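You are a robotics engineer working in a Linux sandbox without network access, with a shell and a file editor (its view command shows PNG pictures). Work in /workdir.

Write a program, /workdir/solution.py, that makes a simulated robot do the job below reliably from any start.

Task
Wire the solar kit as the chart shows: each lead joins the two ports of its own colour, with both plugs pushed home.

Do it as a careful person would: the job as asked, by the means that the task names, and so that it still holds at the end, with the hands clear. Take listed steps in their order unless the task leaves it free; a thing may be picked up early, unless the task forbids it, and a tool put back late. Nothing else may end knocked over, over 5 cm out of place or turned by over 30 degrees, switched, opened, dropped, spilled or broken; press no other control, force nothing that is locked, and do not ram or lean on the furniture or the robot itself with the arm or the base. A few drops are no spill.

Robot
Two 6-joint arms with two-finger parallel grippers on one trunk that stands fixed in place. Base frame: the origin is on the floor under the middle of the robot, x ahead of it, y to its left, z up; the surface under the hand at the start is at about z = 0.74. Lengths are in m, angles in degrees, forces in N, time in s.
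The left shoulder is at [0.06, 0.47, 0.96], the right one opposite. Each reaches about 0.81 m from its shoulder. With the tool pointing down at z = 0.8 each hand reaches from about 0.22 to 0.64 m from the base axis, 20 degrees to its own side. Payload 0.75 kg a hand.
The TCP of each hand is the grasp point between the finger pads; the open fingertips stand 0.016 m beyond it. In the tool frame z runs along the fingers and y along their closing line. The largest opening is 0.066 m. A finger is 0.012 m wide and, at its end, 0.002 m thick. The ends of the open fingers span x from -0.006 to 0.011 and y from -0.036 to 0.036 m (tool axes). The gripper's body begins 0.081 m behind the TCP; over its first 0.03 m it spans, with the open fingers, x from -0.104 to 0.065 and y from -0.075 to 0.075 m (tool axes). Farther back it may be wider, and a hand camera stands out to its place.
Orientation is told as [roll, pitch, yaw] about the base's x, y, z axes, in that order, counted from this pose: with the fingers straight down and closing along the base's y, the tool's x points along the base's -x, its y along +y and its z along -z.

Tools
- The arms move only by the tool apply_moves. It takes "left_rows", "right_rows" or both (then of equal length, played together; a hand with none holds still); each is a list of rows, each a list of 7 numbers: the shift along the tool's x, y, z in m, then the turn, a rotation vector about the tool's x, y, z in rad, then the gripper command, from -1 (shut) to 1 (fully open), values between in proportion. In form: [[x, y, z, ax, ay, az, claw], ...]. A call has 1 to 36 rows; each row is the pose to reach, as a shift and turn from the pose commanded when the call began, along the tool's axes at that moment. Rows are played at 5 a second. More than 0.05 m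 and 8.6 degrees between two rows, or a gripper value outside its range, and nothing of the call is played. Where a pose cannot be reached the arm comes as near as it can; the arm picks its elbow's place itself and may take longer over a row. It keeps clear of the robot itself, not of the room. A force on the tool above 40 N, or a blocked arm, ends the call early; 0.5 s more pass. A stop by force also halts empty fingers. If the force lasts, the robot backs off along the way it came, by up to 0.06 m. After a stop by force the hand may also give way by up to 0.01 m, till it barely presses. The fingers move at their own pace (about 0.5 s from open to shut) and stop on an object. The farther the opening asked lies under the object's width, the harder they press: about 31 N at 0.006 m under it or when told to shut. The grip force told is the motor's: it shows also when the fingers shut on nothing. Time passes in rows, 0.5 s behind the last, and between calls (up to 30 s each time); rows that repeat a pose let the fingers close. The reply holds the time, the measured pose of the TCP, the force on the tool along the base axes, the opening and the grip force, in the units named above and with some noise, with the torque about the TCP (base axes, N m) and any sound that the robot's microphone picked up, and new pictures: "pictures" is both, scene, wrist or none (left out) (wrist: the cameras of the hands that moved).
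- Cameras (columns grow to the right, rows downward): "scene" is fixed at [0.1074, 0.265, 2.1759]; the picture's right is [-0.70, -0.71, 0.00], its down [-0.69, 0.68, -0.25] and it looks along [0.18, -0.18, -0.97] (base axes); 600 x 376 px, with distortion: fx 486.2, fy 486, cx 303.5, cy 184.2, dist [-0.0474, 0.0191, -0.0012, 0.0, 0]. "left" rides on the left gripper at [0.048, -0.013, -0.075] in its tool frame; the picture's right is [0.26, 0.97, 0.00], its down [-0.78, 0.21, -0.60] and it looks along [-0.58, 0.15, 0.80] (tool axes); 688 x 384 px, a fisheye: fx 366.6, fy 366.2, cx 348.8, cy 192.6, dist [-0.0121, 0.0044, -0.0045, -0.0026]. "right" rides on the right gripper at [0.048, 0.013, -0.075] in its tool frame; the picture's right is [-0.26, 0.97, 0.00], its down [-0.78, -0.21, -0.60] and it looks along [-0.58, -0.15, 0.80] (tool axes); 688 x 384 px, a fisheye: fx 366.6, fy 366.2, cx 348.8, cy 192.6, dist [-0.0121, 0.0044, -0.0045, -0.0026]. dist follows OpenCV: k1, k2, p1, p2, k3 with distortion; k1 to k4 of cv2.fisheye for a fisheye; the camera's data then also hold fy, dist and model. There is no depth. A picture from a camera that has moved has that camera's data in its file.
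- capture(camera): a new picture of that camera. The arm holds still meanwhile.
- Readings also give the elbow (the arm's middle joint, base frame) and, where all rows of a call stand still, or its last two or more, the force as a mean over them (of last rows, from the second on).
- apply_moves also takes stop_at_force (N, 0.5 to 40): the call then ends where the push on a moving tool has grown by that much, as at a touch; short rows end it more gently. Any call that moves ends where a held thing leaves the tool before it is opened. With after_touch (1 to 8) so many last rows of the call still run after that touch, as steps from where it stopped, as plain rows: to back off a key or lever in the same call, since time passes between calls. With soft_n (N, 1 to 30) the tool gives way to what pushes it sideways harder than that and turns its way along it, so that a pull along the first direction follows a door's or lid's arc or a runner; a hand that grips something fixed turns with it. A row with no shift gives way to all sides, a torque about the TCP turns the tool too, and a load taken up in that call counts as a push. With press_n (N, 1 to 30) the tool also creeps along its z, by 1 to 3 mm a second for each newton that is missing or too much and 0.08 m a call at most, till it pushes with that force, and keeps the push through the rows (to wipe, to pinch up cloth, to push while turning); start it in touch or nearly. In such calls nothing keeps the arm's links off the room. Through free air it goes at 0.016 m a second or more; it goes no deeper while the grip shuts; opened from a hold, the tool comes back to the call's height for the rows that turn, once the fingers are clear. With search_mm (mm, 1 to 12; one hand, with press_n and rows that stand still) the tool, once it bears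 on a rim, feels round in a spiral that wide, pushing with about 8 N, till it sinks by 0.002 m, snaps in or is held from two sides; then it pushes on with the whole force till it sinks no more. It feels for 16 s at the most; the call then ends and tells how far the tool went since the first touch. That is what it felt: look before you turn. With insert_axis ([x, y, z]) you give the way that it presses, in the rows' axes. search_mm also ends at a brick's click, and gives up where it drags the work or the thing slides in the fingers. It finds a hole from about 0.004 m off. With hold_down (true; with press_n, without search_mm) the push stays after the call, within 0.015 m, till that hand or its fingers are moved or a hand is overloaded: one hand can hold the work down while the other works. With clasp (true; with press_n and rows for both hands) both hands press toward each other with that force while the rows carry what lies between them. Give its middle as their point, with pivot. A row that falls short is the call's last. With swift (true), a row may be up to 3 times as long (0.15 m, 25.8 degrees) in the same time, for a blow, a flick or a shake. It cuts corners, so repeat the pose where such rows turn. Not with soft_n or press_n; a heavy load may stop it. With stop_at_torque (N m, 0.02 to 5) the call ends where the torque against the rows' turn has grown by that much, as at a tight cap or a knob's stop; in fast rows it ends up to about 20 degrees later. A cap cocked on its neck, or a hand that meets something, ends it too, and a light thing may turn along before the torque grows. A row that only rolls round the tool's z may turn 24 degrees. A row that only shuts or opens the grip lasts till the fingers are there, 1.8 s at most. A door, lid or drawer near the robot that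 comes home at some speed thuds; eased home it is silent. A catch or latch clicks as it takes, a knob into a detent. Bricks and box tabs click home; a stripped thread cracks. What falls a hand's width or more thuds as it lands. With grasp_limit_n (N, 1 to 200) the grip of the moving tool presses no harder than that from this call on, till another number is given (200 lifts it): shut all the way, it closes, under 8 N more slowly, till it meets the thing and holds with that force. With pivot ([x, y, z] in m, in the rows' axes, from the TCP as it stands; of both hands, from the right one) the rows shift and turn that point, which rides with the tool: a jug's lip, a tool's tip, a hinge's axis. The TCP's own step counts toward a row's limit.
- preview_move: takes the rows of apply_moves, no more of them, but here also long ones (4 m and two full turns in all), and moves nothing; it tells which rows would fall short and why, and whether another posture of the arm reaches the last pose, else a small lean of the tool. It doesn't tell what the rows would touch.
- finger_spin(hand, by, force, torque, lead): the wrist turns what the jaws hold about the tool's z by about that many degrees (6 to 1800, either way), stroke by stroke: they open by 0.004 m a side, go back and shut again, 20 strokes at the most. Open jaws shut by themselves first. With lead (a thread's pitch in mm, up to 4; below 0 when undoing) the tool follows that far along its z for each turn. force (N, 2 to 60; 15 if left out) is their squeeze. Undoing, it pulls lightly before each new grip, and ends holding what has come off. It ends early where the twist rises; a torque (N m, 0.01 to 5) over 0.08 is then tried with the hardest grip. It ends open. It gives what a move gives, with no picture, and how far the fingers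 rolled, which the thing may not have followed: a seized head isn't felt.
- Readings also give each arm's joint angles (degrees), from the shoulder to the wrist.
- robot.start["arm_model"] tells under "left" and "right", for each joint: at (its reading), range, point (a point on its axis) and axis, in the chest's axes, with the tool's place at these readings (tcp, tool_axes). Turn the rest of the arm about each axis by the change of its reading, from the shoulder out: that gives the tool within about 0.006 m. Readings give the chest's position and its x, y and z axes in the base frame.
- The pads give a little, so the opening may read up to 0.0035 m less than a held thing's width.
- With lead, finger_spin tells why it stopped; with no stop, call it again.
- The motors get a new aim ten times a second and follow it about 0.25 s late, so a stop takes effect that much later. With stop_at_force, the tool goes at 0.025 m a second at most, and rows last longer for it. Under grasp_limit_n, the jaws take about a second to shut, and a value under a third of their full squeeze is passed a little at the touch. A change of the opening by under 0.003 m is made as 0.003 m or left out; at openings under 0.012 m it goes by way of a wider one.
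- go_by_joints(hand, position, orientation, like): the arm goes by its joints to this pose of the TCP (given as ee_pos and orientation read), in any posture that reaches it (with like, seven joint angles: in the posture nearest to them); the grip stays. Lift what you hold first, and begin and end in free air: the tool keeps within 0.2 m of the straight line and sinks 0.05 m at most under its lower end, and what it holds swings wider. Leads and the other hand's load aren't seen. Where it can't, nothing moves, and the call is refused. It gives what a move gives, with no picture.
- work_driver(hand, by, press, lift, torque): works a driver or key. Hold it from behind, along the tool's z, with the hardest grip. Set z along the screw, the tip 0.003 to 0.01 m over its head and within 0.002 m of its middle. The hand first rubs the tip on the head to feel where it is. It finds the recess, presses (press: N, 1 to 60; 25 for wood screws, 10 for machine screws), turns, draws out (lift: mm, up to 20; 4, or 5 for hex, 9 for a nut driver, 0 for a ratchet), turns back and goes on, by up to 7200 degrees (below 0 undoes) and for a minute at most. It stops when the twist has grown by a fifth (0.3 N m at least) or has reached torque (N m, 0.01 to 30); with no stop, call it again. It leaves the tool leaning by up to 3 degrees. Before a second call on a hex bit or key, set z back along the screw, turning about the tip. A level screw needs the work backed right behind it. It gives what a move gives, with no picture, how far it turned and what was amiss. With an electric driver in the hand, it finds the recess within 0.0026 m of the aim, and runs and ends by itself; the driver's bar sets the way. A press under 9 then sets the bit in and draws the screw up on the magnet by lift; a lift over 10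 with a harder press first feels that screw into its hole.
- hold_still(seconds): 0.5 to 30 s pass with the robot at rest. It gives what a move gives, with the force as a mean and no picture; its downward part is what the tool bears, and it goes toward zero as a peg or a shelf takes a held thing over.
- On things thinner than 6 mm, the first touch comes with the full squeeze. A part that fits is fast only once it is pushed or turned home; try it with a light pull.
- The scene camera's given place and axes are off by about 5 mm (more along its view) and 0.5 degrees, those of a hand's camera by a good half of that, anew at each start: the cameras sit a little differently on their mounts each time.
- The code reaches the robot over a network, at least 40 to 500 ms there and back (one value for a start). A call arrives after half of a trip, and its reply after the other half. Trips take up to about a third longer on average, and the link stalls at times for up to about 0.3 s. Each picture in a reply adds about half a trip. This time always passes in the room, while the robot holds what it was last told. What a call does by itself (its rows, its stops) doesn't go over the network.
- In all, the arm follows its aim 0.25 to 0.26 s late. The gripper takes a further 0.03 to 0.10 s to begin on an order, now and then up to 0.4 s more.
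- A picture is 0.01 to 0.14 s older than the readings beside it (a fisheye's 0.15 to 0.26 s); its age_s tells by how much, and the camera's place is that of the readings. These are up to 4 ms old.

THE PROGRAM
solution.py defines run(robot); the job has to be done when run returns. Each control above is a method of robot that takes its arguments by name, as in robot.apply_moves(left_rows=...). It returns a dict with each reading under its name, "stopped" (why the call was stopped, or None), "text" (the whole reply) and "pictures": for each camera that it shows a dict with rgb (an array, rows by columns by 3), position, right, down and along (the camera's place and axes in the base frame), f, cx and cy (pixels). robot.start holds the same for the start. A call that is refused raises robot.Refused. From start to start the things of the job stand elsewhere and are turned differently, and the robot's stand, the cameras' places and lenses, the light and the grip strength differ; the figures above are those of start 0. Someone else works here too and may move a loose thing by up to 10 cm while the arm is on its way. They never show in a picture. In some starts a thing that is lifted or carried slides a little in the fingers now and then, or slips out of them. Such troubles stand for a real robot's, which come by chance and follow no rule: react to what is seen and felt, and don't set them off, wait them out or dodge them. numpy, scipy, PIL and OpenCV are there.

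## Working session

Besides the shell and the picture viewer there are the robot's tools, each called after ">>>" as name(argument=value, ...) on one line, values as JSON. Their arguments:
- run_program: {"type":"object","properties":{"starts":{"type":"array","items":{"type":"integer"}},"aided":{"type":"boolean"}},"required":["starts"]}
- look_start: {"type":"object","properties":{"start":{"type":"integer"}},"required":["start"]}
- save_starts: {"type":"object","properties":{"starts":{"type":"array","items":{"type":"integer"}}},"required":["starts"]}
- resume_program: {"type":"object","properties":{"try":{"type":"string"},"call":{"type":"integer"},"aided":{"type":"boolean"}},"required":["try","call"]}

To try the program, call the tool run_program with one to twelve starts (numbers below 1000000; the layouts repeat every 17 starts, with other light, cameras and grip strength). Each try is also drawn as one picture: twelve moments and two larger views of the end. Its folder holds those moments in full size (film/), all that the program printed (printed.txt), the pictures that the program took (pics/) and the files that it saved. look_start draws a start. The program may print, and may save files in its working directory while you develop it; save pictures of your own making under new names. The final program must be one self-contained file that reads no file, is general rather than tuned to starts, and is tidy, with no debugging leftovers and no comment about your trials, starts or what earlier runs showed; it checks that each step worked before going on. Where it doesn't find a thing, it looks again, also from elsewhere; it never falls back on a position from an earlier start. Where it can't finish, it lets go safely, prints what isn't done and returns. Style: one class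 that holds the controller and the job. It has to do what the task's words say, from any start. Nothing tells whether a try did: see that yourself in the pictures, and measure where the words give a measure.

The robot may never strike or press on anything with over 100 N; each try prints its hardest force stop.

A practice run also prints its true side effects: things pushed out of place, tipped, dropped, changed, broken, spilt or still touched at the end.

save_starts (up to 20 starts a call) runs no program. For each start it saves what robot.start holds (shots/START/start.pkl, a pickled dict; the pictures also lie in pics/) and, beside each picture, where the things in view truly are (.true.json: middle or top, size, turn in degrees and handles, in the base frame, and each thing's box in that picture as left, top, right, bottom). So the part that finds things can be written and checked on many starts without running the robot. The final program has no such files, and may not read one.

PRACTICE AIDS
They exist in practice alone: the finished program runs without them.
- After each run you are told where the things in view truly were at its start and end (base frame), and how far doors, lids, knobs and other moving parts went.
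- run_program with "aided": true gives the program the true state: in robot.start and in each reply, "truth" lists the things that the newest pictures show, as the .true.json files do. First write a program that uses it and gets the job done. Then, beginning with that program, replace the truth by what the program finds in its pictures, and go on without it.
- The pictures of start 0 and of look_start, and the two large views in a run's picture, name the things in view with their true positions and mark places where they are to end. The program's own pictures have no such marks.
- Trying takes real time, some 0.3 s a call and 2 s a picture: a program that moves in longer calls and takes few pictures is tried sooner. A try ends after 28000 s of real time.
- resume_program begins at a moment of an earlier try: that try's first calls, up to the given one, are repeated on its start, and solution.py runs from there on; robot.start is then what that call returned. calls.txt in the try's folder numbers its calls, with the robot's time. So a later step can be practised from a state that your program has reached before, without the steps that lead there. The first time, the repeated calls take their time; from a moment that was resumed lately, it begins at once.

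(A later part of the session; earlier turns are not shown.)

View /workdir/dev/o_a.png

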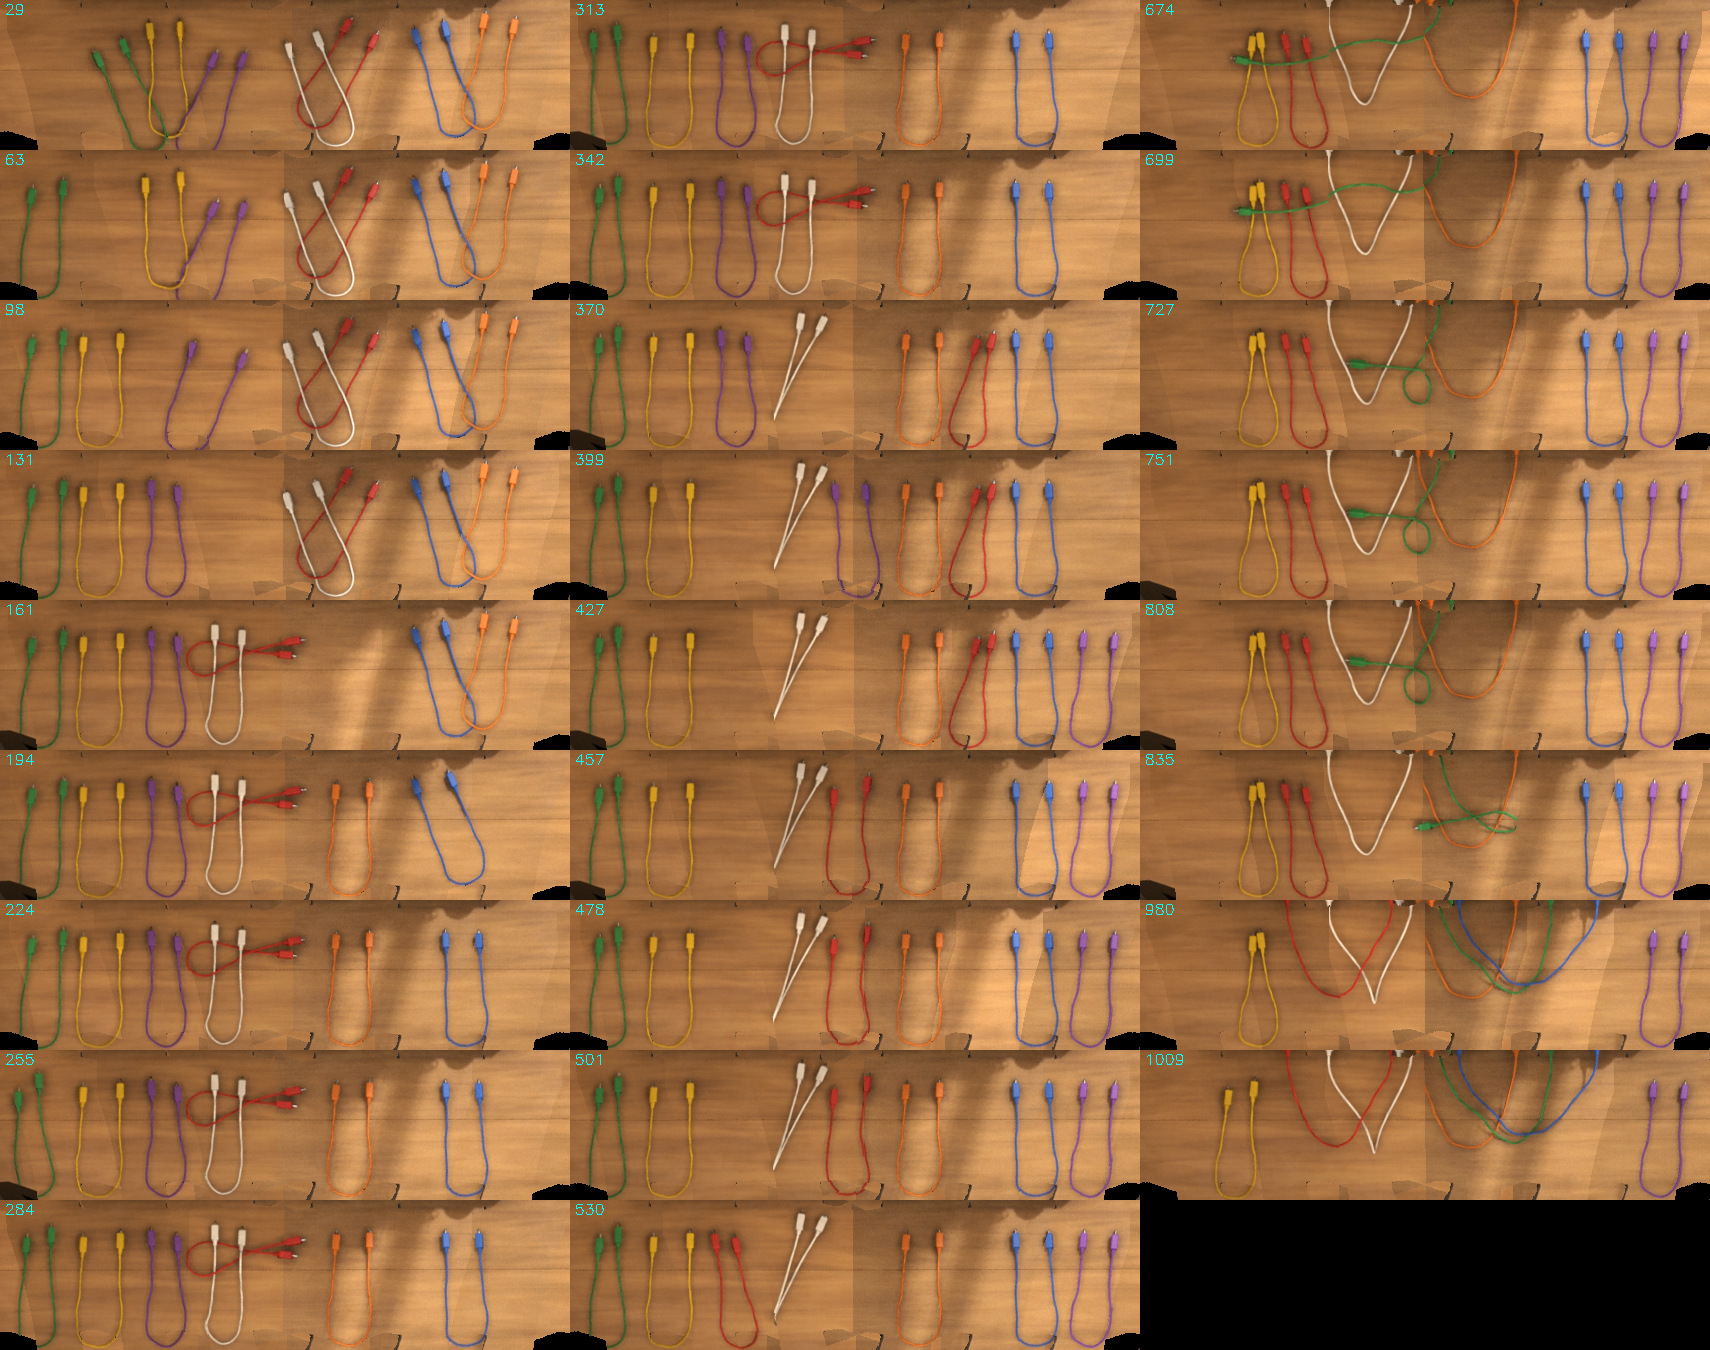

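View /workdir/dev/o_b.png

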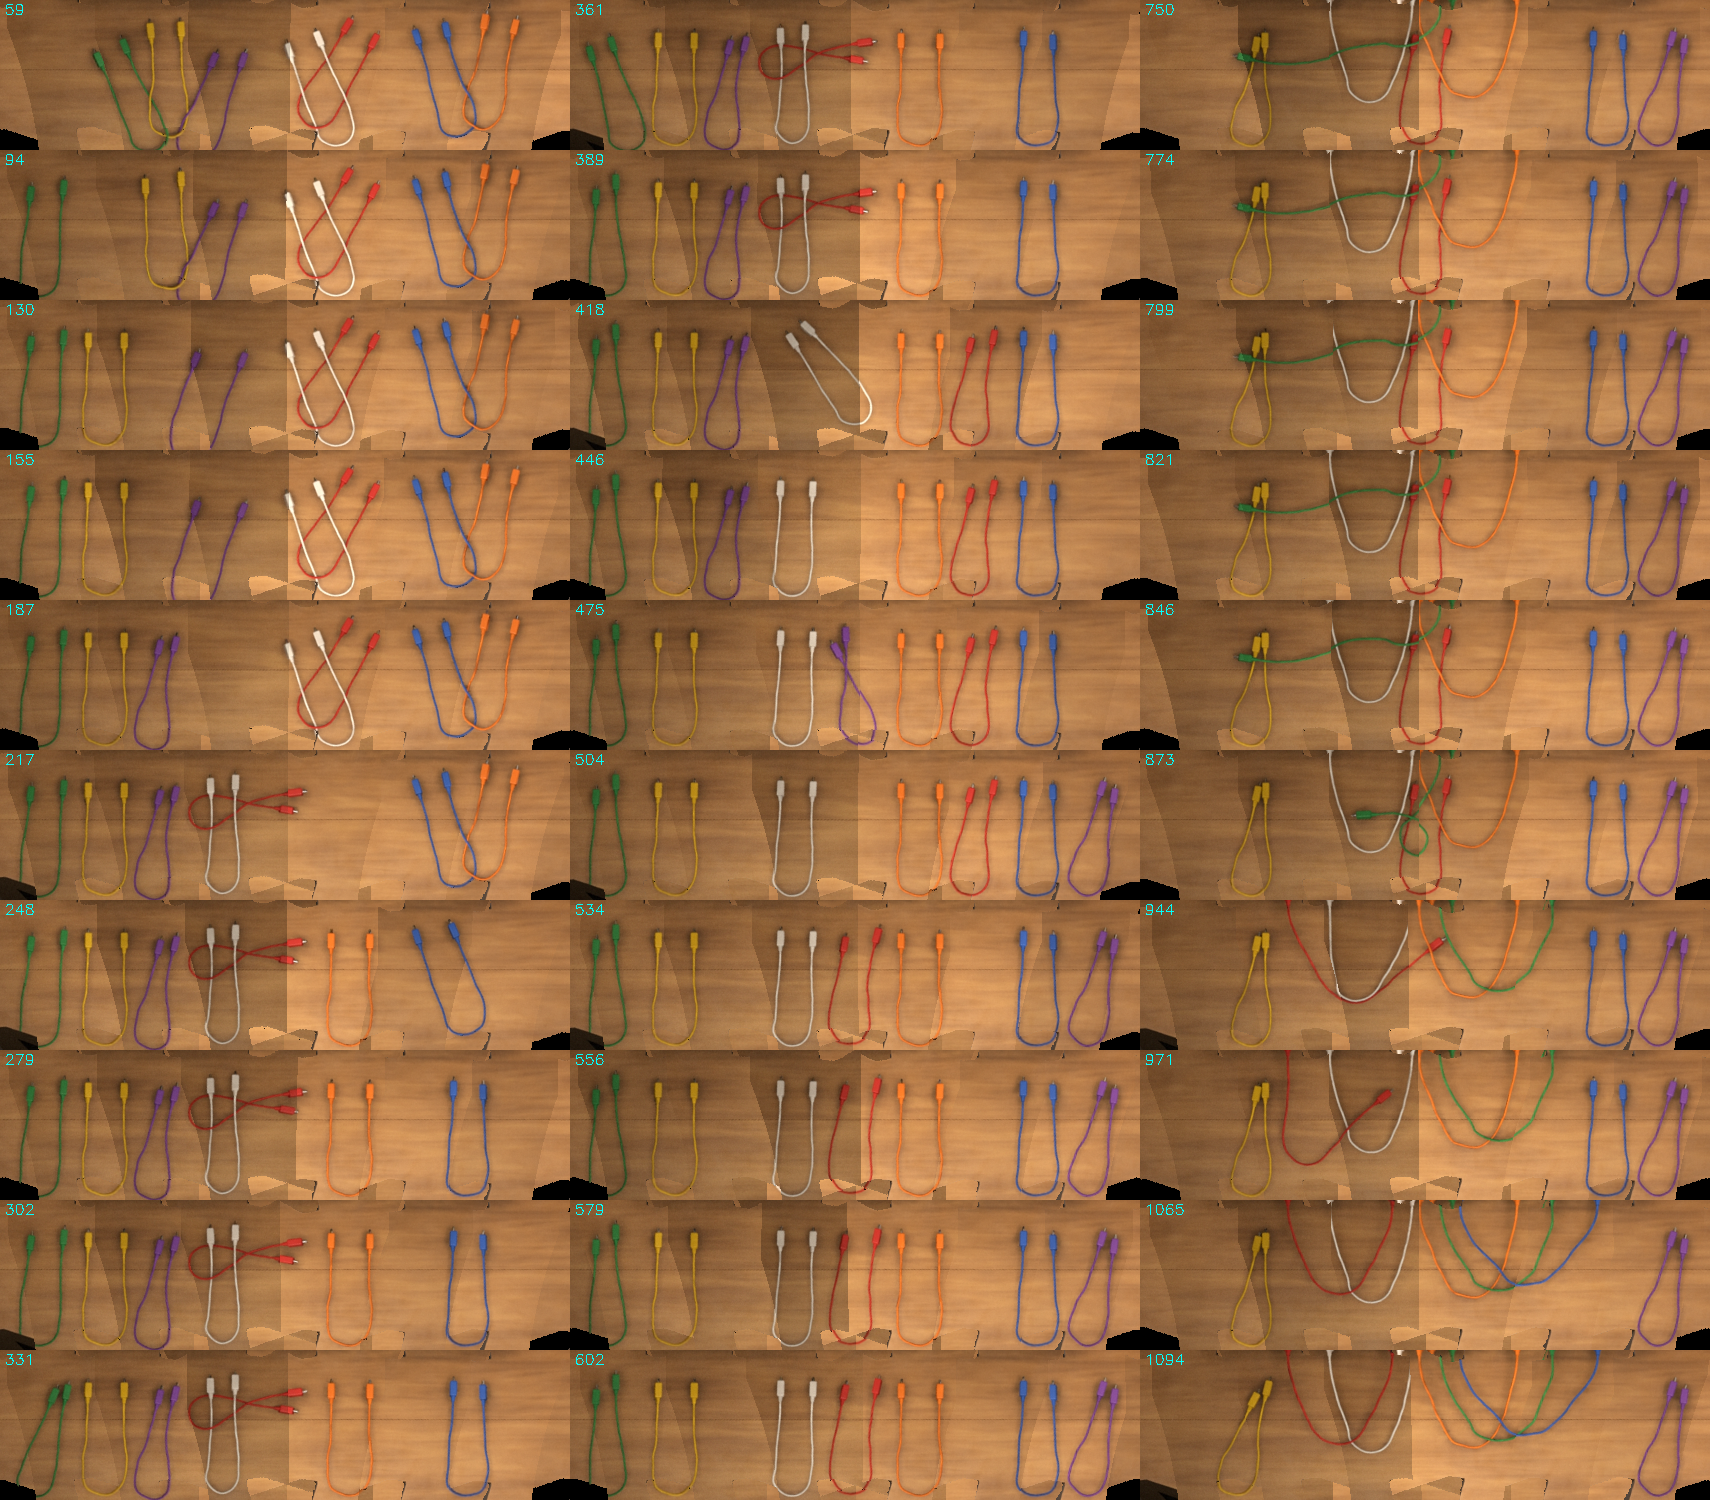

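```bash
cd /workdir && ls src dev/*.py runs | head -120 && cmp solution.py dev/sol_039_clean.py && echo same && cat src/b_zjob.py
```

```text
dev/a_head_v1.py
dev/a_head_v4.py
dev/a_plug_v3.py
dev/a_plug_v4.py
dev/amt.py
dev/attempts.py
dev/b_robot_v1.py
dev/b_robot_v4.py
dev/b_zjob_v1.py
dev/b_zjob_v2.py
dev/b_zjob_v3.py
dev/b_zjob_v4.py
dev/b_zjob_v5.py
dev/ba.py
dev/base.py
dev/base2.py
dev/cal3.py
dev/cand.py
dev/cand0.py
dev/checks.py
dev/close.py
dev/colstat.py
dev/colstat2.py
dev/contact.py
dev/cords.py
dev/depths.py
dev/dry.py
dev/ends.py
dev/env.py
dev/errfit.py
dev/fitdev.py
dev/fric.py
dev/held.py
dev/held_data.py
dev/heldeval.py
dev/holds.py
dev/kin.py
dev/lab.py
dev/labdiff.py
dev/lib.py
dev/midlane.py
dev/mkstate.py
dev/mont.py
dev/montage.py
dev/newfit.py
dev/pat.py
dev/plan.py
dev/plugfit.py
dev/push.py
dev/replay.py
dev/rings.py
dev/scans.py
dev/scenes.py
dev/seat_data.py
dev/seq.py
dev/sfm.py
dev/simsort.py
dev/snaps.py
dev/sol.py
dev/sol_019.py
dev/sol_020.py
dev/sol_021.py
dev/sol_024.py
dev/sol_026_clean.py
dev/sol_032_clean.py
dev/sol_039_clean.py
dev/sortsim.py
dev/sw.py
dev/sweeps.py
dev/t.py
dev/t1.py
dev/t2.py
dev/t_cal.py
dev/touch.py
dev/tr.py
dev/trace_data.py
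dev/trace_eval.py
dev/trs.py
dev/truth.py
dev/trv.py
dev/why.py
dev/x1.py
dev/x2.py
dev/x3.py
dev/x4.py
dev/x5.py
dev/x6.py
dev/x7.py
dev/x_base.py
dev/x_exp_v1.py
dev/z_dev_v4.py

runs:
002_start3
003_start3
004_start3
005_start3
007_start3
008_start3
009_start3
010_start3
011_start3
012_start3
013_start11
013_start3
014_start0
014_start1
014_start2
014_start4
014_start5
014_start6
015_start5
016_start0
016_start1
016_start2
016_start3
016_start4
016_start5
016_start6
016_start7
same

    def survey_kit(self):
        """Look at the ports from many sides, which calibrates both arms, till all are known."""
        routes = {"left": STATIONS, "right": STATIONS[:1] + STATIONS[:0:-1]}
        for aside in (0.0, 0.025, -0.015):
            for stations in zip(*routes.values()):
                self.move({hand: [hand_pose((x, SIDE[hand] * (y + aside), z), lean,
                                            SIDE[hand] * yaw, SIDE[hand] * roll)]
                           for hand, (x, y, z, lean, yaw, roll) in zip(HANDS, stations)}, rest=2)
                for hand in HANDS:
                    self.look(hand, at_ports=True)
            sure = [port for colour in COLOURS for port in self.ports_of(colour) if port.seen > 1]
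            if len(sure) == 2 * len(COLOURS):
                break
        if len(sure) < len(COLOURS):
            raise Trouble("the kit's ports were not found")
        self.plan_lanes(np.median([port.along for port in sure]))

    def plan_lanes(self, median):
        """Give each lead a lane on the table, in the order of the ports from the middle out."""
        pairs = [sorted(self.ports_of(colour), key=lambda port: abs(port.along - median))
                 for colour in COLOURS if len(self.ports_of(colour)) == 2]
        self.middle = np.median([inner.along for inner, _ in pairs] or [median])
        taken = []
        for _, outer in sorted(pairs, key=lambda pair: abs(pair[1].along - self.middle)):
            side = np.sign(outer.along - self.middle)
            out = FIRST_LANE + LANE_WIDTH * taken.count(side)
            self.lanes[outer.colour] = self.middle + side * out
            self.whereabouts[outer.colour] = self.lane_place(self.lanes[outer.colour])[:3, 3]
            taken.append(side)

    def lane_place(self, along):
        """Where the plugs lie in a lane."""
        return self.face @ frame((-LANE_DEPTH, along, CORD_LYING - self.face[2, 3]))

    def ports_of(self, colour):
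        """The two ports of a colour, from left to right."""
        ports = sorted((port for port in self.ports if port.colour == colour),
                       key=lambda port: -port.seen)
        return sorted(ports[:2], key=lambda port: -port.along)

    def home(self, port, roll=None):
        """The pose of a plug that is pushed home in a port."""
        return self.face @ turned(port.roll if roll is None else roll, at=(-BODY[0], port.along, 0))

    def seated(self, colour):
        return [self.home(port) for port in self.ports_of(colour) if port.grip]

    # ------------------------------------------------------------ getting about

    def aloft(self, hand, pose):
        """The pose above this one in which a hand is clear of the table and the kit."""
        back, height = (0.09, CARRY_HEIGHT) if hand in self.held else (0.06, TRAVEL_HEIGHT)
        return nudged(pose, (min(self.face[0, 3] - back - pose[0, 3], 0), 0,
                             max(height - pose[2, 3], 0)))

    def make_room(self, hand, goals):
        other = HANDS[hand == "left"]
        if min(SIDE[hand] * (goal[1, 3] - self.goal[other][1, 3]) for goal in goals) < 0.38:
            self.park(other)

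    def travel(self, hand, *goals):
        """Up, across and down to the goals, with the other hand out of the way."""
        self.make_room(hand, goals)
        self.lag[hand] = np.zeros(6)
        start = self.pose(hand)
        route = [shifted(start, z=-0.04)] if start[2, 3] < TABLE + 0.04 else []
        route += [self.aloft(hand, pose) for pose in (route[0] if route else start, goals[0])]
        self.stroke(hand, *self.reachable(hand, route), *goals,
                    pace=0.027 if hand in self.held else 0.042)

    def approach(self, hand, grasp, opening):
        """Take the open fingers to a little short of a grasp."""
        self.opening[hand] = opening
        self.travel(hand, *self.reachable(hand, [shifted(grasp, z=-0.09)]), shifted(grasp, z=-0.05))
        self.settle(hand)

    def park(self, hand):
        self.travel(hand, hand_pose((0.35, SIDE[hand] * 0.5, 0.92), 0))

    # ------------------------------------------------------------ finding leads and plugs

    def sweep(self):
        """Look over the whole table with both hands, and trace the leads on it."""
        self.opening = dict.fromkeys(HANDS, FULL_OPENING)
        self.lag = {hand: np.zeros(6) for hand in HANDS}
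        self.move({hand: self.reachable(hand, [raised(self.aloft(hand, self.goal[hand]), 0.02)])
                   for hand in HANDS}, pace=0.042)
        views, stations = [], list(zip(SWEEP, -np.flip(SWEEP)))
        for pair in stations[::1 if sum(goal[1, 3] for goal in self.goal.values()) < 0 else -1]:
            goals = {hand: self.reachable(hand, [hand_pose((0.35, y, 1.04), -15, -90 * SIDE[hand])])
                     for hand, y in zip(HANDS, pair)}
            self.move(goals, pace=0.042, rest=2)
            views += [self.look(hand) for hand in HANDS]
        self.trace(views)

    def trace(self, views):
        places = table_places(np.zeros(2), 1.0, self.face[0, 3])
        labels = fused_labels(views, places)
        self.litter, self.leads = places[labels >= 0], {}
        for colour in self.lanes:
            anchors = [carried(home, SLEEVE_END) for home in self.seated(colour)]
            lead = len(anchors) < 2 and trace_lead(colour, places, labels, (anchors + [None])[0])
            if lead:
                self.leads[colour] = lead
                self.whereabouts[colour] = lead.points[lead.along < 0.01].mean(0)

    def scan(self, colour, slant):
        """Look down on where a lead's loose plugs last were, and tell those that are seen."""
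        place, options = self.whereabouts[colour], []
        for hand, yaw, back in product(HANDS, (0, -20, 20, -40, 40), (0.07, 0.10, 0.04)):
            pose = shifted(hand_pose((*place[:2], LYING), 0, yaw), back, -SIDE[hand] * 0.02, -0.17)
            pose[0, 3] = np.clip(pose[0, 3], 0.26, self.face[0, 3] - 0.1)
            cost = abs(yaw - slant) / 100 + 8 * abs(back - 0.07) - SIDE[hand] * place[1]
            options.append((self.margin(hand, pose) < 3, cost, hand, pose))
        *_, hand, pose = min(options, key=lambda option: option[:2])
        self.opening[hand] = FULL_OPENING
        self.travel(hand, pose)
        plugs = find_plugs(self.look(hand), colour, self.face[0, 3], self.seated(colour))
        if plugs:
            self.whereabouts[colour] = np.mean([plug.pose[:3, 3] for plug in plugs], 0)
        return plugs

    def find(self, colour):
        """The loose plugs of a lead; where one is missing, it is sought from elsewhere."""
        wanted, found = 2 - len(self.seated(colour)), []
        for slant in (0, -30, 30):
            place, plugs = self.whereabouts[colour], self.scan(colour, slant)
            if np.linalg.norm(self.whereabouts[colour] - place) > 0.06:
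                plugs = self.scan(colour, slant) or plugs
            found += [plug for plug in plugs
                      if all(distance(plug.pose, other.pose) > 0.012 for other in found)]
            if len(found) >= wanted:
                break
            if not found and slant == 0:
                self.sweep()
        return sorted(found, key=lambda plug: -plug.score)[:wanted]

    # ------------------------------------------------------------ laying leads out

    def cord_grips(self, lead, whole):
        """The best ways to grip a cord: in its middle to move the whole lead, else near a plug."""
        amiss = np.abs(lead.along - (HALF_LEAD if whole else 0.08))
        if amiss.min() > 0.06:
            return
        near = np.flatnonzero(amiss < amiss.min() + 0.05)
        near = near[::1 + len(near) // 50]
        spots = cord_poses(lead.points, lead.points[near])
        costs = (300 if whole else 100) * amiss[near]
        costs += 0.25 * covered(spots, self.litter, 0.012, 0.012, 0.017)
        costs += 15 * covered(spots, self.bad_spots, 0.015, 0.015, 0.015)
        costs += 500 * (0.045 - distance_matrix(spots[:, :3, 3], lead.buried)).clip(0).sum(1)
        ways = np.array(list(product(range(-45, 46, 15), (0, -15, 15, -30, 30), (0, -12, 12))))
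        costs = costs[:, None] - costs.min() + np.abs(ways) @ (0.08, 0.12, 0.3)
        for hand, yaw in product(HANDS, (-90, 90)):
            turns = [turned(yaw=180 * (abs(heading(spot) - yaw) > 90)) for spot in spots]
            grasps = (spots @ turns)[:, None] @ [cord_hold(*way) for way in ways]
            margin = self.margin_along(hand, shifted(grasps, z=-0.05), grasps)
            worth = np.where(margin > 2, np.minimum(margin, 10) - costs, -np.inf)
            index, way = np.unravel_index(worth.argmax(), worth.shape)
            along, spot = lead.along[near[index]], spots[index]
            offsets = lead.points - spot[:3, 3]
            ahead = whole | (lead.along < along) & (np.linalg.norm(offsets, axis=1) < 0.03)
            course = np.angle(offsets[ahead].sum(0) @ (1, 1j, 0), deg=True)
            if worth.max() > -np.inf:
                yield Record(hand=hand, lead=lead, spot=spot, grasp=grasps[index, way],
                             pinch=turned(yaw=course, at=spot[:3, 3]), worth=worth.max(),
                             length=HALF_LEAD + 0.025 if whole else along + 0.035)

    def carries(self, grip, places, costs):
        """Ways to lift a gripped cord and to draw its plugs down onto each of these places.

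        The lead turns with the hand, which leans over only as far as its reach demands."""
        def steps(shares):
            return np.array([frame(grip.length * np.array([x, 0, z])) for x, z in shares])

        laying = shifted(places, 0.025 - 0.92 * grip.length, 0, 0.012)[:, None] @ steps(LAYING)
        pinches = np.hstack([[grip.pinch @ steps(LIFTING)] * len(places), laying])
        if grip.lead.anchor is not None:
            offsets = pinches[..., :3, 3] - grip.lead.anchor
            taut = (np.linalg.norm(offsets, axis=-1) + grip.length - 0.035 - LEAD_REACH).clip(0)
            pinches[..., :3, 3] -= taut[..., None] * unit(offsets)
            costs = costs + 500 * taut[:, len(LIFTING):].max(1)
        leans = np.array(list(product(range(-60, 61, 12), range(-30, 31, 10))))
        holds = np.array([turned(*lean) for lean in leans]) @ inverse(grip.pinch) @ grip.grasp
        poses = pinches[:, :, None] @ holds
        margin = self.margin(grip.hand, poses)
        worth = np.where(margin > 2, np.minimum(margin, 6) - np.hypot(*leans.T) / 4, -np.inf)
        for options, worths, cost in zip(poses, worth, costs):
            route = options[np.arange(len(options)), worths.argmax(1)]
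            swing = np.abs(np.diff(self.posture(grip.hand, [grip.grasp, *route]), axis=0)).max()
            if worths.max(1).min() > -np.inf and swing < np.pi:
                yield Record(grip=grip, route=route,
                             worth=grip.worth + worths.max(1).mean() - cost - 2 * swing)

    def lane_carries(self, lead, urge=0):
        """Ways to take a whole lead to its lane or, while that cannot be, to a free one.

        Leads pass from hand to hand in the middle, which is kept for those that can go on."""
        lane = self.lanes[lead.colour]
        out = FIRST_LANE + LANE_WIDTH * np.arange(4)
        lanes = self.middle + np.r_[-out, 0, out]
        places = np.array([self.lane_place(along) for along in lanes])
        others = self.litter[KDTree(lead.points).query(self.litter)[0] > 0]
        now, amiss = lead.points[:, 1].mean(), np.abs(lanes - lane)
        taken = np.abs(lanes[:, None] - list(self.lanes.values())).min(1) < 0.01
        detour = 90 + 30 * taken + np.where(np.abs(lanes - now) < 0.04, 60, -urge)
        costs = (amiss > 0.01) * detour + 40 * (amiss - abs(now - lane)) + 15 * len(lead.buried)
        costs += 60 * (lanes == self.middle) * bool(self.in_the_way(lead))
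        costs += 0.5 * covered(places, others, HALF_LEAD, 0.03, 0.045)
        return [way for grip in self.cord_grips(lead, True)
                for way in self.carries(grip, places, costs)]

    def plug_carries(self, lead, port):
        """Ways to take one plug by its cord to a clear place, from which it can go to the port."""
        now = self.whereabouts[lead.colour]
        yaws = (0, -30, 30, -60, 60)
        places = np.array([turned(yaw=yaw, at=(x, y, CORD_LYING)) for yaw in yaws
                           for x in self.face[0, 3] - np.arange(0.09, 0.24, 0.025)
                           for y in np.arange(-0.55, 0.56, 0.02) if abs(y - now[1]) < 0.3])
        costs = 0.25 * covered(places, self.litter, 0.045, 0.035, 0.03)
        costs += 30 * np.linalg.norm(places[:, :3, 3] - now, axis=1) + 8 * np.abs(places[:, 1, 0])
        for swing in (-15, 15):
            plugs = raised(places @ turned(yaw=swing), LYING - CORD_LYING)
            grips = self.direct_grips(plugs, port)
            costs -= np.max([grip.worth for grip in grips] + [np.full(len(places), -60)], 0) / 2
        if lead.anchor is not None:
            away = np.linalg.norm(places[:, :3, 3] - lead.anchor, axis=1)
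            costs += 500 * (away - LEAD_REACH + 0.12).clip(0)
        best = costs.argsort()[:30]
        return [way for grip in self.cord_grips(lead, False)
                for way in self.carries(grip, places[best], costs[best])]

    def carry(self, way):
        """Pinch a cord on the table, lift it till its plugs hang free, and lay it down."""
        grip, hand, colour = way.grip, way.grip.hand, way.grip.lead.colour
< truncated lines 359-476 >
...f, hand, grasp):
        """Bring the open fingers down along their own line, ease off the table, and shut them."""
        for back in (0.026, 0.010, 0):
            before = self.reading[hand + "_force"][2]
            self.stroke(hand, shifted(grasp, z=-back))
            self.settle(hand, 0.6)
        load = self.reading[hand + "_force"][2] - before
        if load > 6:
            self.play({hand: [raised(self.aim[hand], load / UPWARD_STIFFNESS)] * 2})
        self.set_fingers(hand, 0.0)

    def take(self, hand, plug, hold, askew=np.eye(4)):
        """Grip a plug by its sides. Tells whether it sits squarely between the fingers."""
        self.snapped = False
        self.close_in(hand, plug.pose @ askew @ hold)
        if self.reading[hand + "_opening"] < 0.003:
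            raise Trouble(f"the fingers missed the {plug.colour} plug")
        if not 0.0115 < self.reading[hand + "_opening"] < 0.0145:
            self.set_fingers(hand, NARROW_OPENING)
            return False
        found = (inverse(plug.pose) @ self.pose(hand))[:3, 3] * (1, 0, 1)
        self.held[hand] = Record(colour=plug.colour, grasp=self.pose(hand),
                                 hold=hand_pose(found, lean_of(hold)))
        return True

    def pick(self, plug, grip):
        """Look at a lying plug from close by and grip it; one on its edge is gripped aslant."""
        hand = grip.hand
        grasp = turned(yaw=heading(plug.pose) + grip.twist, at=plug.pose[:3, 3]) @ grip.hold
        self.approach(hand, grasp, NARROW_OPENING + 0.0004 * abs(grip.twist))
        seen = best_fit(self.look(hand), plug.colour, plug.pose, DOUBT_LYING,
                        propped(plug.pose, plug.eye), DOUBT_PROPPED)
        if seen.score < 0.5:
            raise Trouble(f"the {plug.colour} plug is not where it was")
        seen.pose = turned(yaw=heading(seen.pose), at=seen.pose[:3, 3])
        seen.pose[2, 3] = max(seen.pose[2, 3], LYING)
        for tilt in (0, -22, 22):
            askew = turned(tilt, 0, grip.twist, (0, 0, 0.003 * bool(tilt)))
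            if not tilt or self.margin(hand, seen.pose @ askew @ grip.hold) > 0:
                if self.take(hand, seen, grip.hold, askew):
                    return
        raise Trouble(f"the {plug.colour} plug does not lie flat and free")

    def held_pose(self, hand):
        return self.pose(hand) @ inverse(self.held[hand].hold)

    def measure_hold(self, hand):
        """Look how the plug sits in the fingers."""
        held = self.held[hand]
        if self.reading[hand + "_opening"] < 0.008:
            raise Trouble(f"the {held.colour} plug has slipped out")
        view = self.look(hand, at_ports=True)
        square = hand_pose(held.hold[:3, 3] * (1, 0, 1), lean_of(held.hold))
        plug = fit_held(view, held.colour, self.pose(hand) @ inverse(square))
        hold = inverse(plug.pose) @ self.pose(hand)
        if not (plug.score > 0.5 and 22 < lean_of(hold) < 55
                and -0.005 < carried(hold, FINGERTIP)[0] < BODY[0]):
            raise Trouble(f"the {held.colour} plug has slipped")
        held.hold = hold

    def let_go(self, hand):
        """Open the fingers and draw them back along their own line."""
        self.set_fingers(hand, NARROW_OPENING)
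        self.held.pop(hand, None)
        away = [shifted(self.pose(hand), z=-0.055), raised(self.pose(hand), 0.04)]
        self.move({hand: self.reachable(hand, away)[:1]}, pace=0.015, rest=1)

    def put_back(self, hand):
        """Take what a hand holds straight off the kit, and down to where it was picked up."""
        pose, grasp = self.pose(hand), self.held[hand].grasp
        self.stroke(hand, nudged(pose, (self.aloft(hand, pose) - pose)[:3, 3] * (1, 0, 0)))
        self.travel(hand, raised(grasp, 0.025))
        self.settle(hand)
        self.stroke(hand, raised(grasp, 0.004))
        self.whereabouts[self.held[hand].colour] = grasp[:3, 3]

    # ------------------------------------------------------------ pushing a plug home

    def pin_at(self, hand, port):
        """How far the held pin is short of home, and how far across the port's axis."""
        x, *across = carried(inverse(self.home(port)) @ self.held_pose(hand), PIN_TIP) - PIN_TIP
        return -x, np.array(across)

    def holding(self, hand, port, short, across=(0, 0)):
        """The tool's pose that holds the plug there."""
        return shifted(self.home(port), -short, *across) @ self.held[hand].hold

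    def press(self, hand, port, short, across, force, down=0):
        """Push along the pin, by aiming each soft joint as far on as that force bends it."""
        arm, aside = self.arm[hand], self.face[:3, 1]
        angles = solve_joints(arm, self.holding(hand, port, short, across))
        lever = levers(arm, angles, carried(self.held_pose(hand), PIN_TIP))
        load = self.face[:3, :3] @ (force, 0, -down)
        waist = lever[0] @ load
        excess = waist - np.clip(waist, -MOST_WAIST_TORQUE, MOST_WAIST_TORQUE)
        load -= aside * excess / (lever[0] @ aside)
        return self.move({hand: [tool_at(arm, angles + lever @ load / JOINT_STIFFNESS)]}, 0.008, 1)

    def line_up(self, hand, port, aim):
        """Bring the pin into the port's mouth in ever shorter strokes."""
        for count, (short, share) in enumerate(APPROACH + 2 * APPROACH[-1:], 1):
            self.stroke(hand, self.holding(hand, port, short, aim), pace=0.009)
            self.settle(hand, share)
            short, across = self.pin_at(hand, port)
            if count >= len(APPROACH) and np.linalg.norm(across - aim) < 0.0013:
                break
        if short > 2 * PIN_DEPTH or np.linalg.norm(across - aim) > 0.003:
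            raise Trouble(f"something holds the {port.colour} plug back")
        outward = (SIDE[hand] * 0.0008, 0)
        self.stroke(hand, self.holding(hand, port, PIN_DEPTH - 0.001, aim + outward))

    def push(self, hand, port, aim, patience):
        """Push ever harder till the plug snaps in. A pin on the rim gets only so much force.

        The fingers bear above the pin and would tip the plug's rear up, so they also press down."""
        start, (short, across) = None, self.pin_at(hand, port)
        level = across[1]
        for force in () if self.snapped else PUSH_FORCES:
            down = DOWN_SHARE * max(force - 10, 0) + DOWN_STIFFNESS * (across[1] - level)
            steer = aim + (across - aim) * (0.5, -0.5) - (0, 0.0005)
            free = self.press(hand, port, short - 0.001, steer, force, down)
            before, (short, across) = short, self.pin_at(hand, port)
            start = short if start is None else start
            level = across[1] if force < 15 or before > PIN_DEPTH - 0.001 else level
            on_rim = force >= patience and short > max(PIN_DEPTH, start) - 0.002
            bound = before - short < 0.0004 and np.linalg.norm(self.reading[hand + "_force"]) > 34
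            if self.snapped or not free or on_rim or bound or across[1] - aim[1] > 0.003:
                break
        self.press(hand, port, short, across, 0)
        return self.snapped

    def draw_out(self, hand, port):
        """Pull the held plug back, ever harder, till its pin is clear of the port."""
        for force in PULL_FORCES:
            self.press(hand, port, self.pin_at(hand, port)[0] + 0.003, (0, 0), -force)
            if self.reading[hand + "_opening"] < 0.008:
                break
            if self.pin_at(hand, port)[0] > 2 * PIN_DEPTH:
                port.grip, port.home, self.snapped = None, False, False
                return self.stroke(hand, self.holding(hand, port, 0.05), pace=0.015)
        self.leave(hand, port)
        raise Trouble(f"the {port.colour} plug would not come out")

    def insert(self, hand, port):
        """Line the held plug up with the port and push it in; after a miss, try beside it."""
        held, misses = self.held[hand], []
        port.roll, _ = self.roll_for(hand, held.hold, port)
        for patience in (16, 16, 20, 20, 26, 26):
            before = self.holding(hand, port, 0.085)
            self.travel(hand, raised(shifted(before, 0.012), 0.02), raised(before, -0.01))
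            self.settle(hand)
            self.measure_hold(hand)
            port.roll, worth = self.roll_for(hand, held.hold, port)
            if worth == -np.inf:
                raise Trouble(f"the {held.colour} plug sits badly in the fingers")
            aim = next_aim(misses)
            self.line_up(hand, port, aim)
            misses.append(self.pin_at(hand, port)[1])
            if self.push(hand, port, aim, patience) or self.pin_at(hand, port)[0] < PIN_DEPTH / 2:
                return self.leave(hand, port)
            self.draw_out(hand, port)
        raise Trouble(f"the {held.colour} plug did not find its hole")

    def leave(self, hand, port):
        """Let go of a plug in its port, and see that it stays. It may snap in only then."""
        held = self.held[hand]
        port.grip = Record(hand=hand, hold=hand_pose(GRIP_POINT, lean_of(held.hold)),
                           grasp=held.grasp)
        self.let_go(hand)
        port.home = port.sure = self.snapped
        self.check(port)

    def fit_seated(self, port):
        """The plug in a port as a new picture shows it."""
        view, home = self.look(port.grip.hand), self.home(port)
        if any(np.linalg.norm(ring.place - carried(home, (BODY[0], 0, 0))) < 0.015
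               for ring in find_rings(view, self.face)):
            self.whereabouts[port.colour] = shifted(home, -0.04)[:3, 3]
            port.grip, port.home = None, False
            raise Trouble(f"a {port.colour} plug has come out")
        started = [shifted(home, -0.005) @ turned(pitch=pitch) for pitch in (0, 8)]
        return best_fit(view, port.colour, home, DOUBT_SEATED, started, DOUBT_STARTED)

    def check(self, port):
        """Look whether a plug is in the port, and how deep; in doubt, look from farther off."""
        hand, home, plug = port.grip.hand, self.home(port), self.fit_seated(port)
        if plug.score < 0.5:
            self.stroke(hand, nudged(self.pose(hand), (-0.035, 0, 0.02)))
            plug = max(plug, self.fit_seated(port), key=lambda fit: fit.score)
        short = -(inverse(home) @ plug.pose)[0, 3]
        port.home &= short < (0.006 if port.sure else 0.003) if plug.score > 0.5 else port.sure
        return Record(colour=port.colour, pose=shifted(home, -np.clip(short, 0, PIN_DEPTH)))

    def inspect(self, port):
        """Go to a seated plug and look at it."""
        self.approach(port.grip.hand, shifted(self.home(port) @ port.grip.hold, z=-0.005),
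                      PORT_OPENING)
        return self.check(port)

    def take_seated(self, port):
        """Look at a seated plug and grip it as before. Tells the hand that holds it."""
        plug, grip = self.inspect(port), port.grip
        port.grip = None
        square = self.take(grip.hand, plug, grip.hold)
        port.grip = grip
        if not square:
            self.let_go(grip.hand)
            raise Trouble(f"a cord is in the way of the {port.colour} plug")
        self.held[grip.hand].grasp = grip.grasp
        return grip.hand

    def push_again(self, port, afresh):
        """A plug that binds in its port is freed by a new grip, or else put in afresh."""
        hand = self.take_seated(port)
        if self.push(hand, port, np.zeros(2), 20) or not afresh:
            return self.leave(hand, port)
        self.draw_out(hand, port)
        self.insert(hand, port)

    def firm_up(self, port):
        """Press a seated plug once more, since a tug on its cord can draw it back a little."""
        hand = self.take_seated(port)
        self.snapped = port.home
        for force in PUSH_FORCES:
            short, across = self.pin_at(hand, port)
            free = self.press(hand, port, short - 0.001, across, force, DOWN_SHARE * force / 2)
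            if not free or np.linalg.norm(self.reading[hand + "_force"]) > FIRM_PUSH:
                break
        self.press(hand, port, *self.pin_at(hand, port), 0)
        self.leave(hand, port)

    # ------------------------------------------------------------ the job

    def advance(self, colour, setbacks):
        """Push one plug of a lead home or, where none can be taken, lay the lead better."""
        ports = [port for port in self.ports_of(colour) if not port.home]
        for port in ports:
            if port.grip:
                return self.push_again(port, afresh=setbacks % 2 == 0)
        plugs = self.find(colour) if setbacks % 4 != 3 else []
        choice = self.choose(plugs, ports, 0.2 + 0.15 * setbacks)
        if not choice or len(plugs) < len(ports) and not setbacks:
            return self.rearrange(ports[0], whole=len(ports) == 2 and setbacks % 3 != 1)
        plug, port, grip = choice
        self.pick(plug, grip)
        for mate in plugs:
            if mate is not plug:
                self.whereabouts[colour] = mate.pose[:3, 3]
        self.insert(grip.hand, port)

    def attempt(self, step, *arguments):
        """Do a step; if it goes wrong, set down what the hands hold and open them."""
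        try:
            step(*arguments)
        except Trouble as trouble:
            print(trouble)
            for hand in HANDS:
                with suppress(Trouble):
                    if hand in self.held and self.reading[hand + "_opening"] > 0.001:
                        self.put_back(hand)
                with suppress(Trouble):
                    if self.opening[hand] < CORD_OPENING:
                        self.let_go(hand)
            self.held.clear()

    def plugs_home(self, colour):
        return sum(port.home for port in self.ports_of(colour))

    def wire(self, colour):
        setbacks = 0
        for _ in range(10):
            before = self.plugs_home(colour)
            if before == 2:
                break
            self.attempt(self.advance, colour, setbacks)
            setbacks = 0 if self.plugs_home(colour) > before else setbacks + 1

    def wire_all(self):
        """Wire the leads from the middle out, go over every plug again, and mend what is amiss."""
        for _ in range(3):
            for colour in self.lanes:
                self.wire(colour)
            for port in sorted(self.ports, key=lambda port: port.along):
                if port.grip:
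                    self.attempt(self.firm_up, port)
            if all(self.plugs_home(colour) == 2 for colour in self.lanes):
                break

    def run(self):
        self.attempt(self.survey_kit)
        if self.lanes:
            self.attempt(self.sort_leads)
            self.wire_all()
            for hand in HANDS:
                self.attempt(self.park, hand)
        left = [colour for colour in COLOURS if self.plugs_home(colour) < 2]
        print("Not wired: " + ", ".join(left) if left else "All leads are wired.")


def run(robot):
    SolarKitWiring(robot).run()
```

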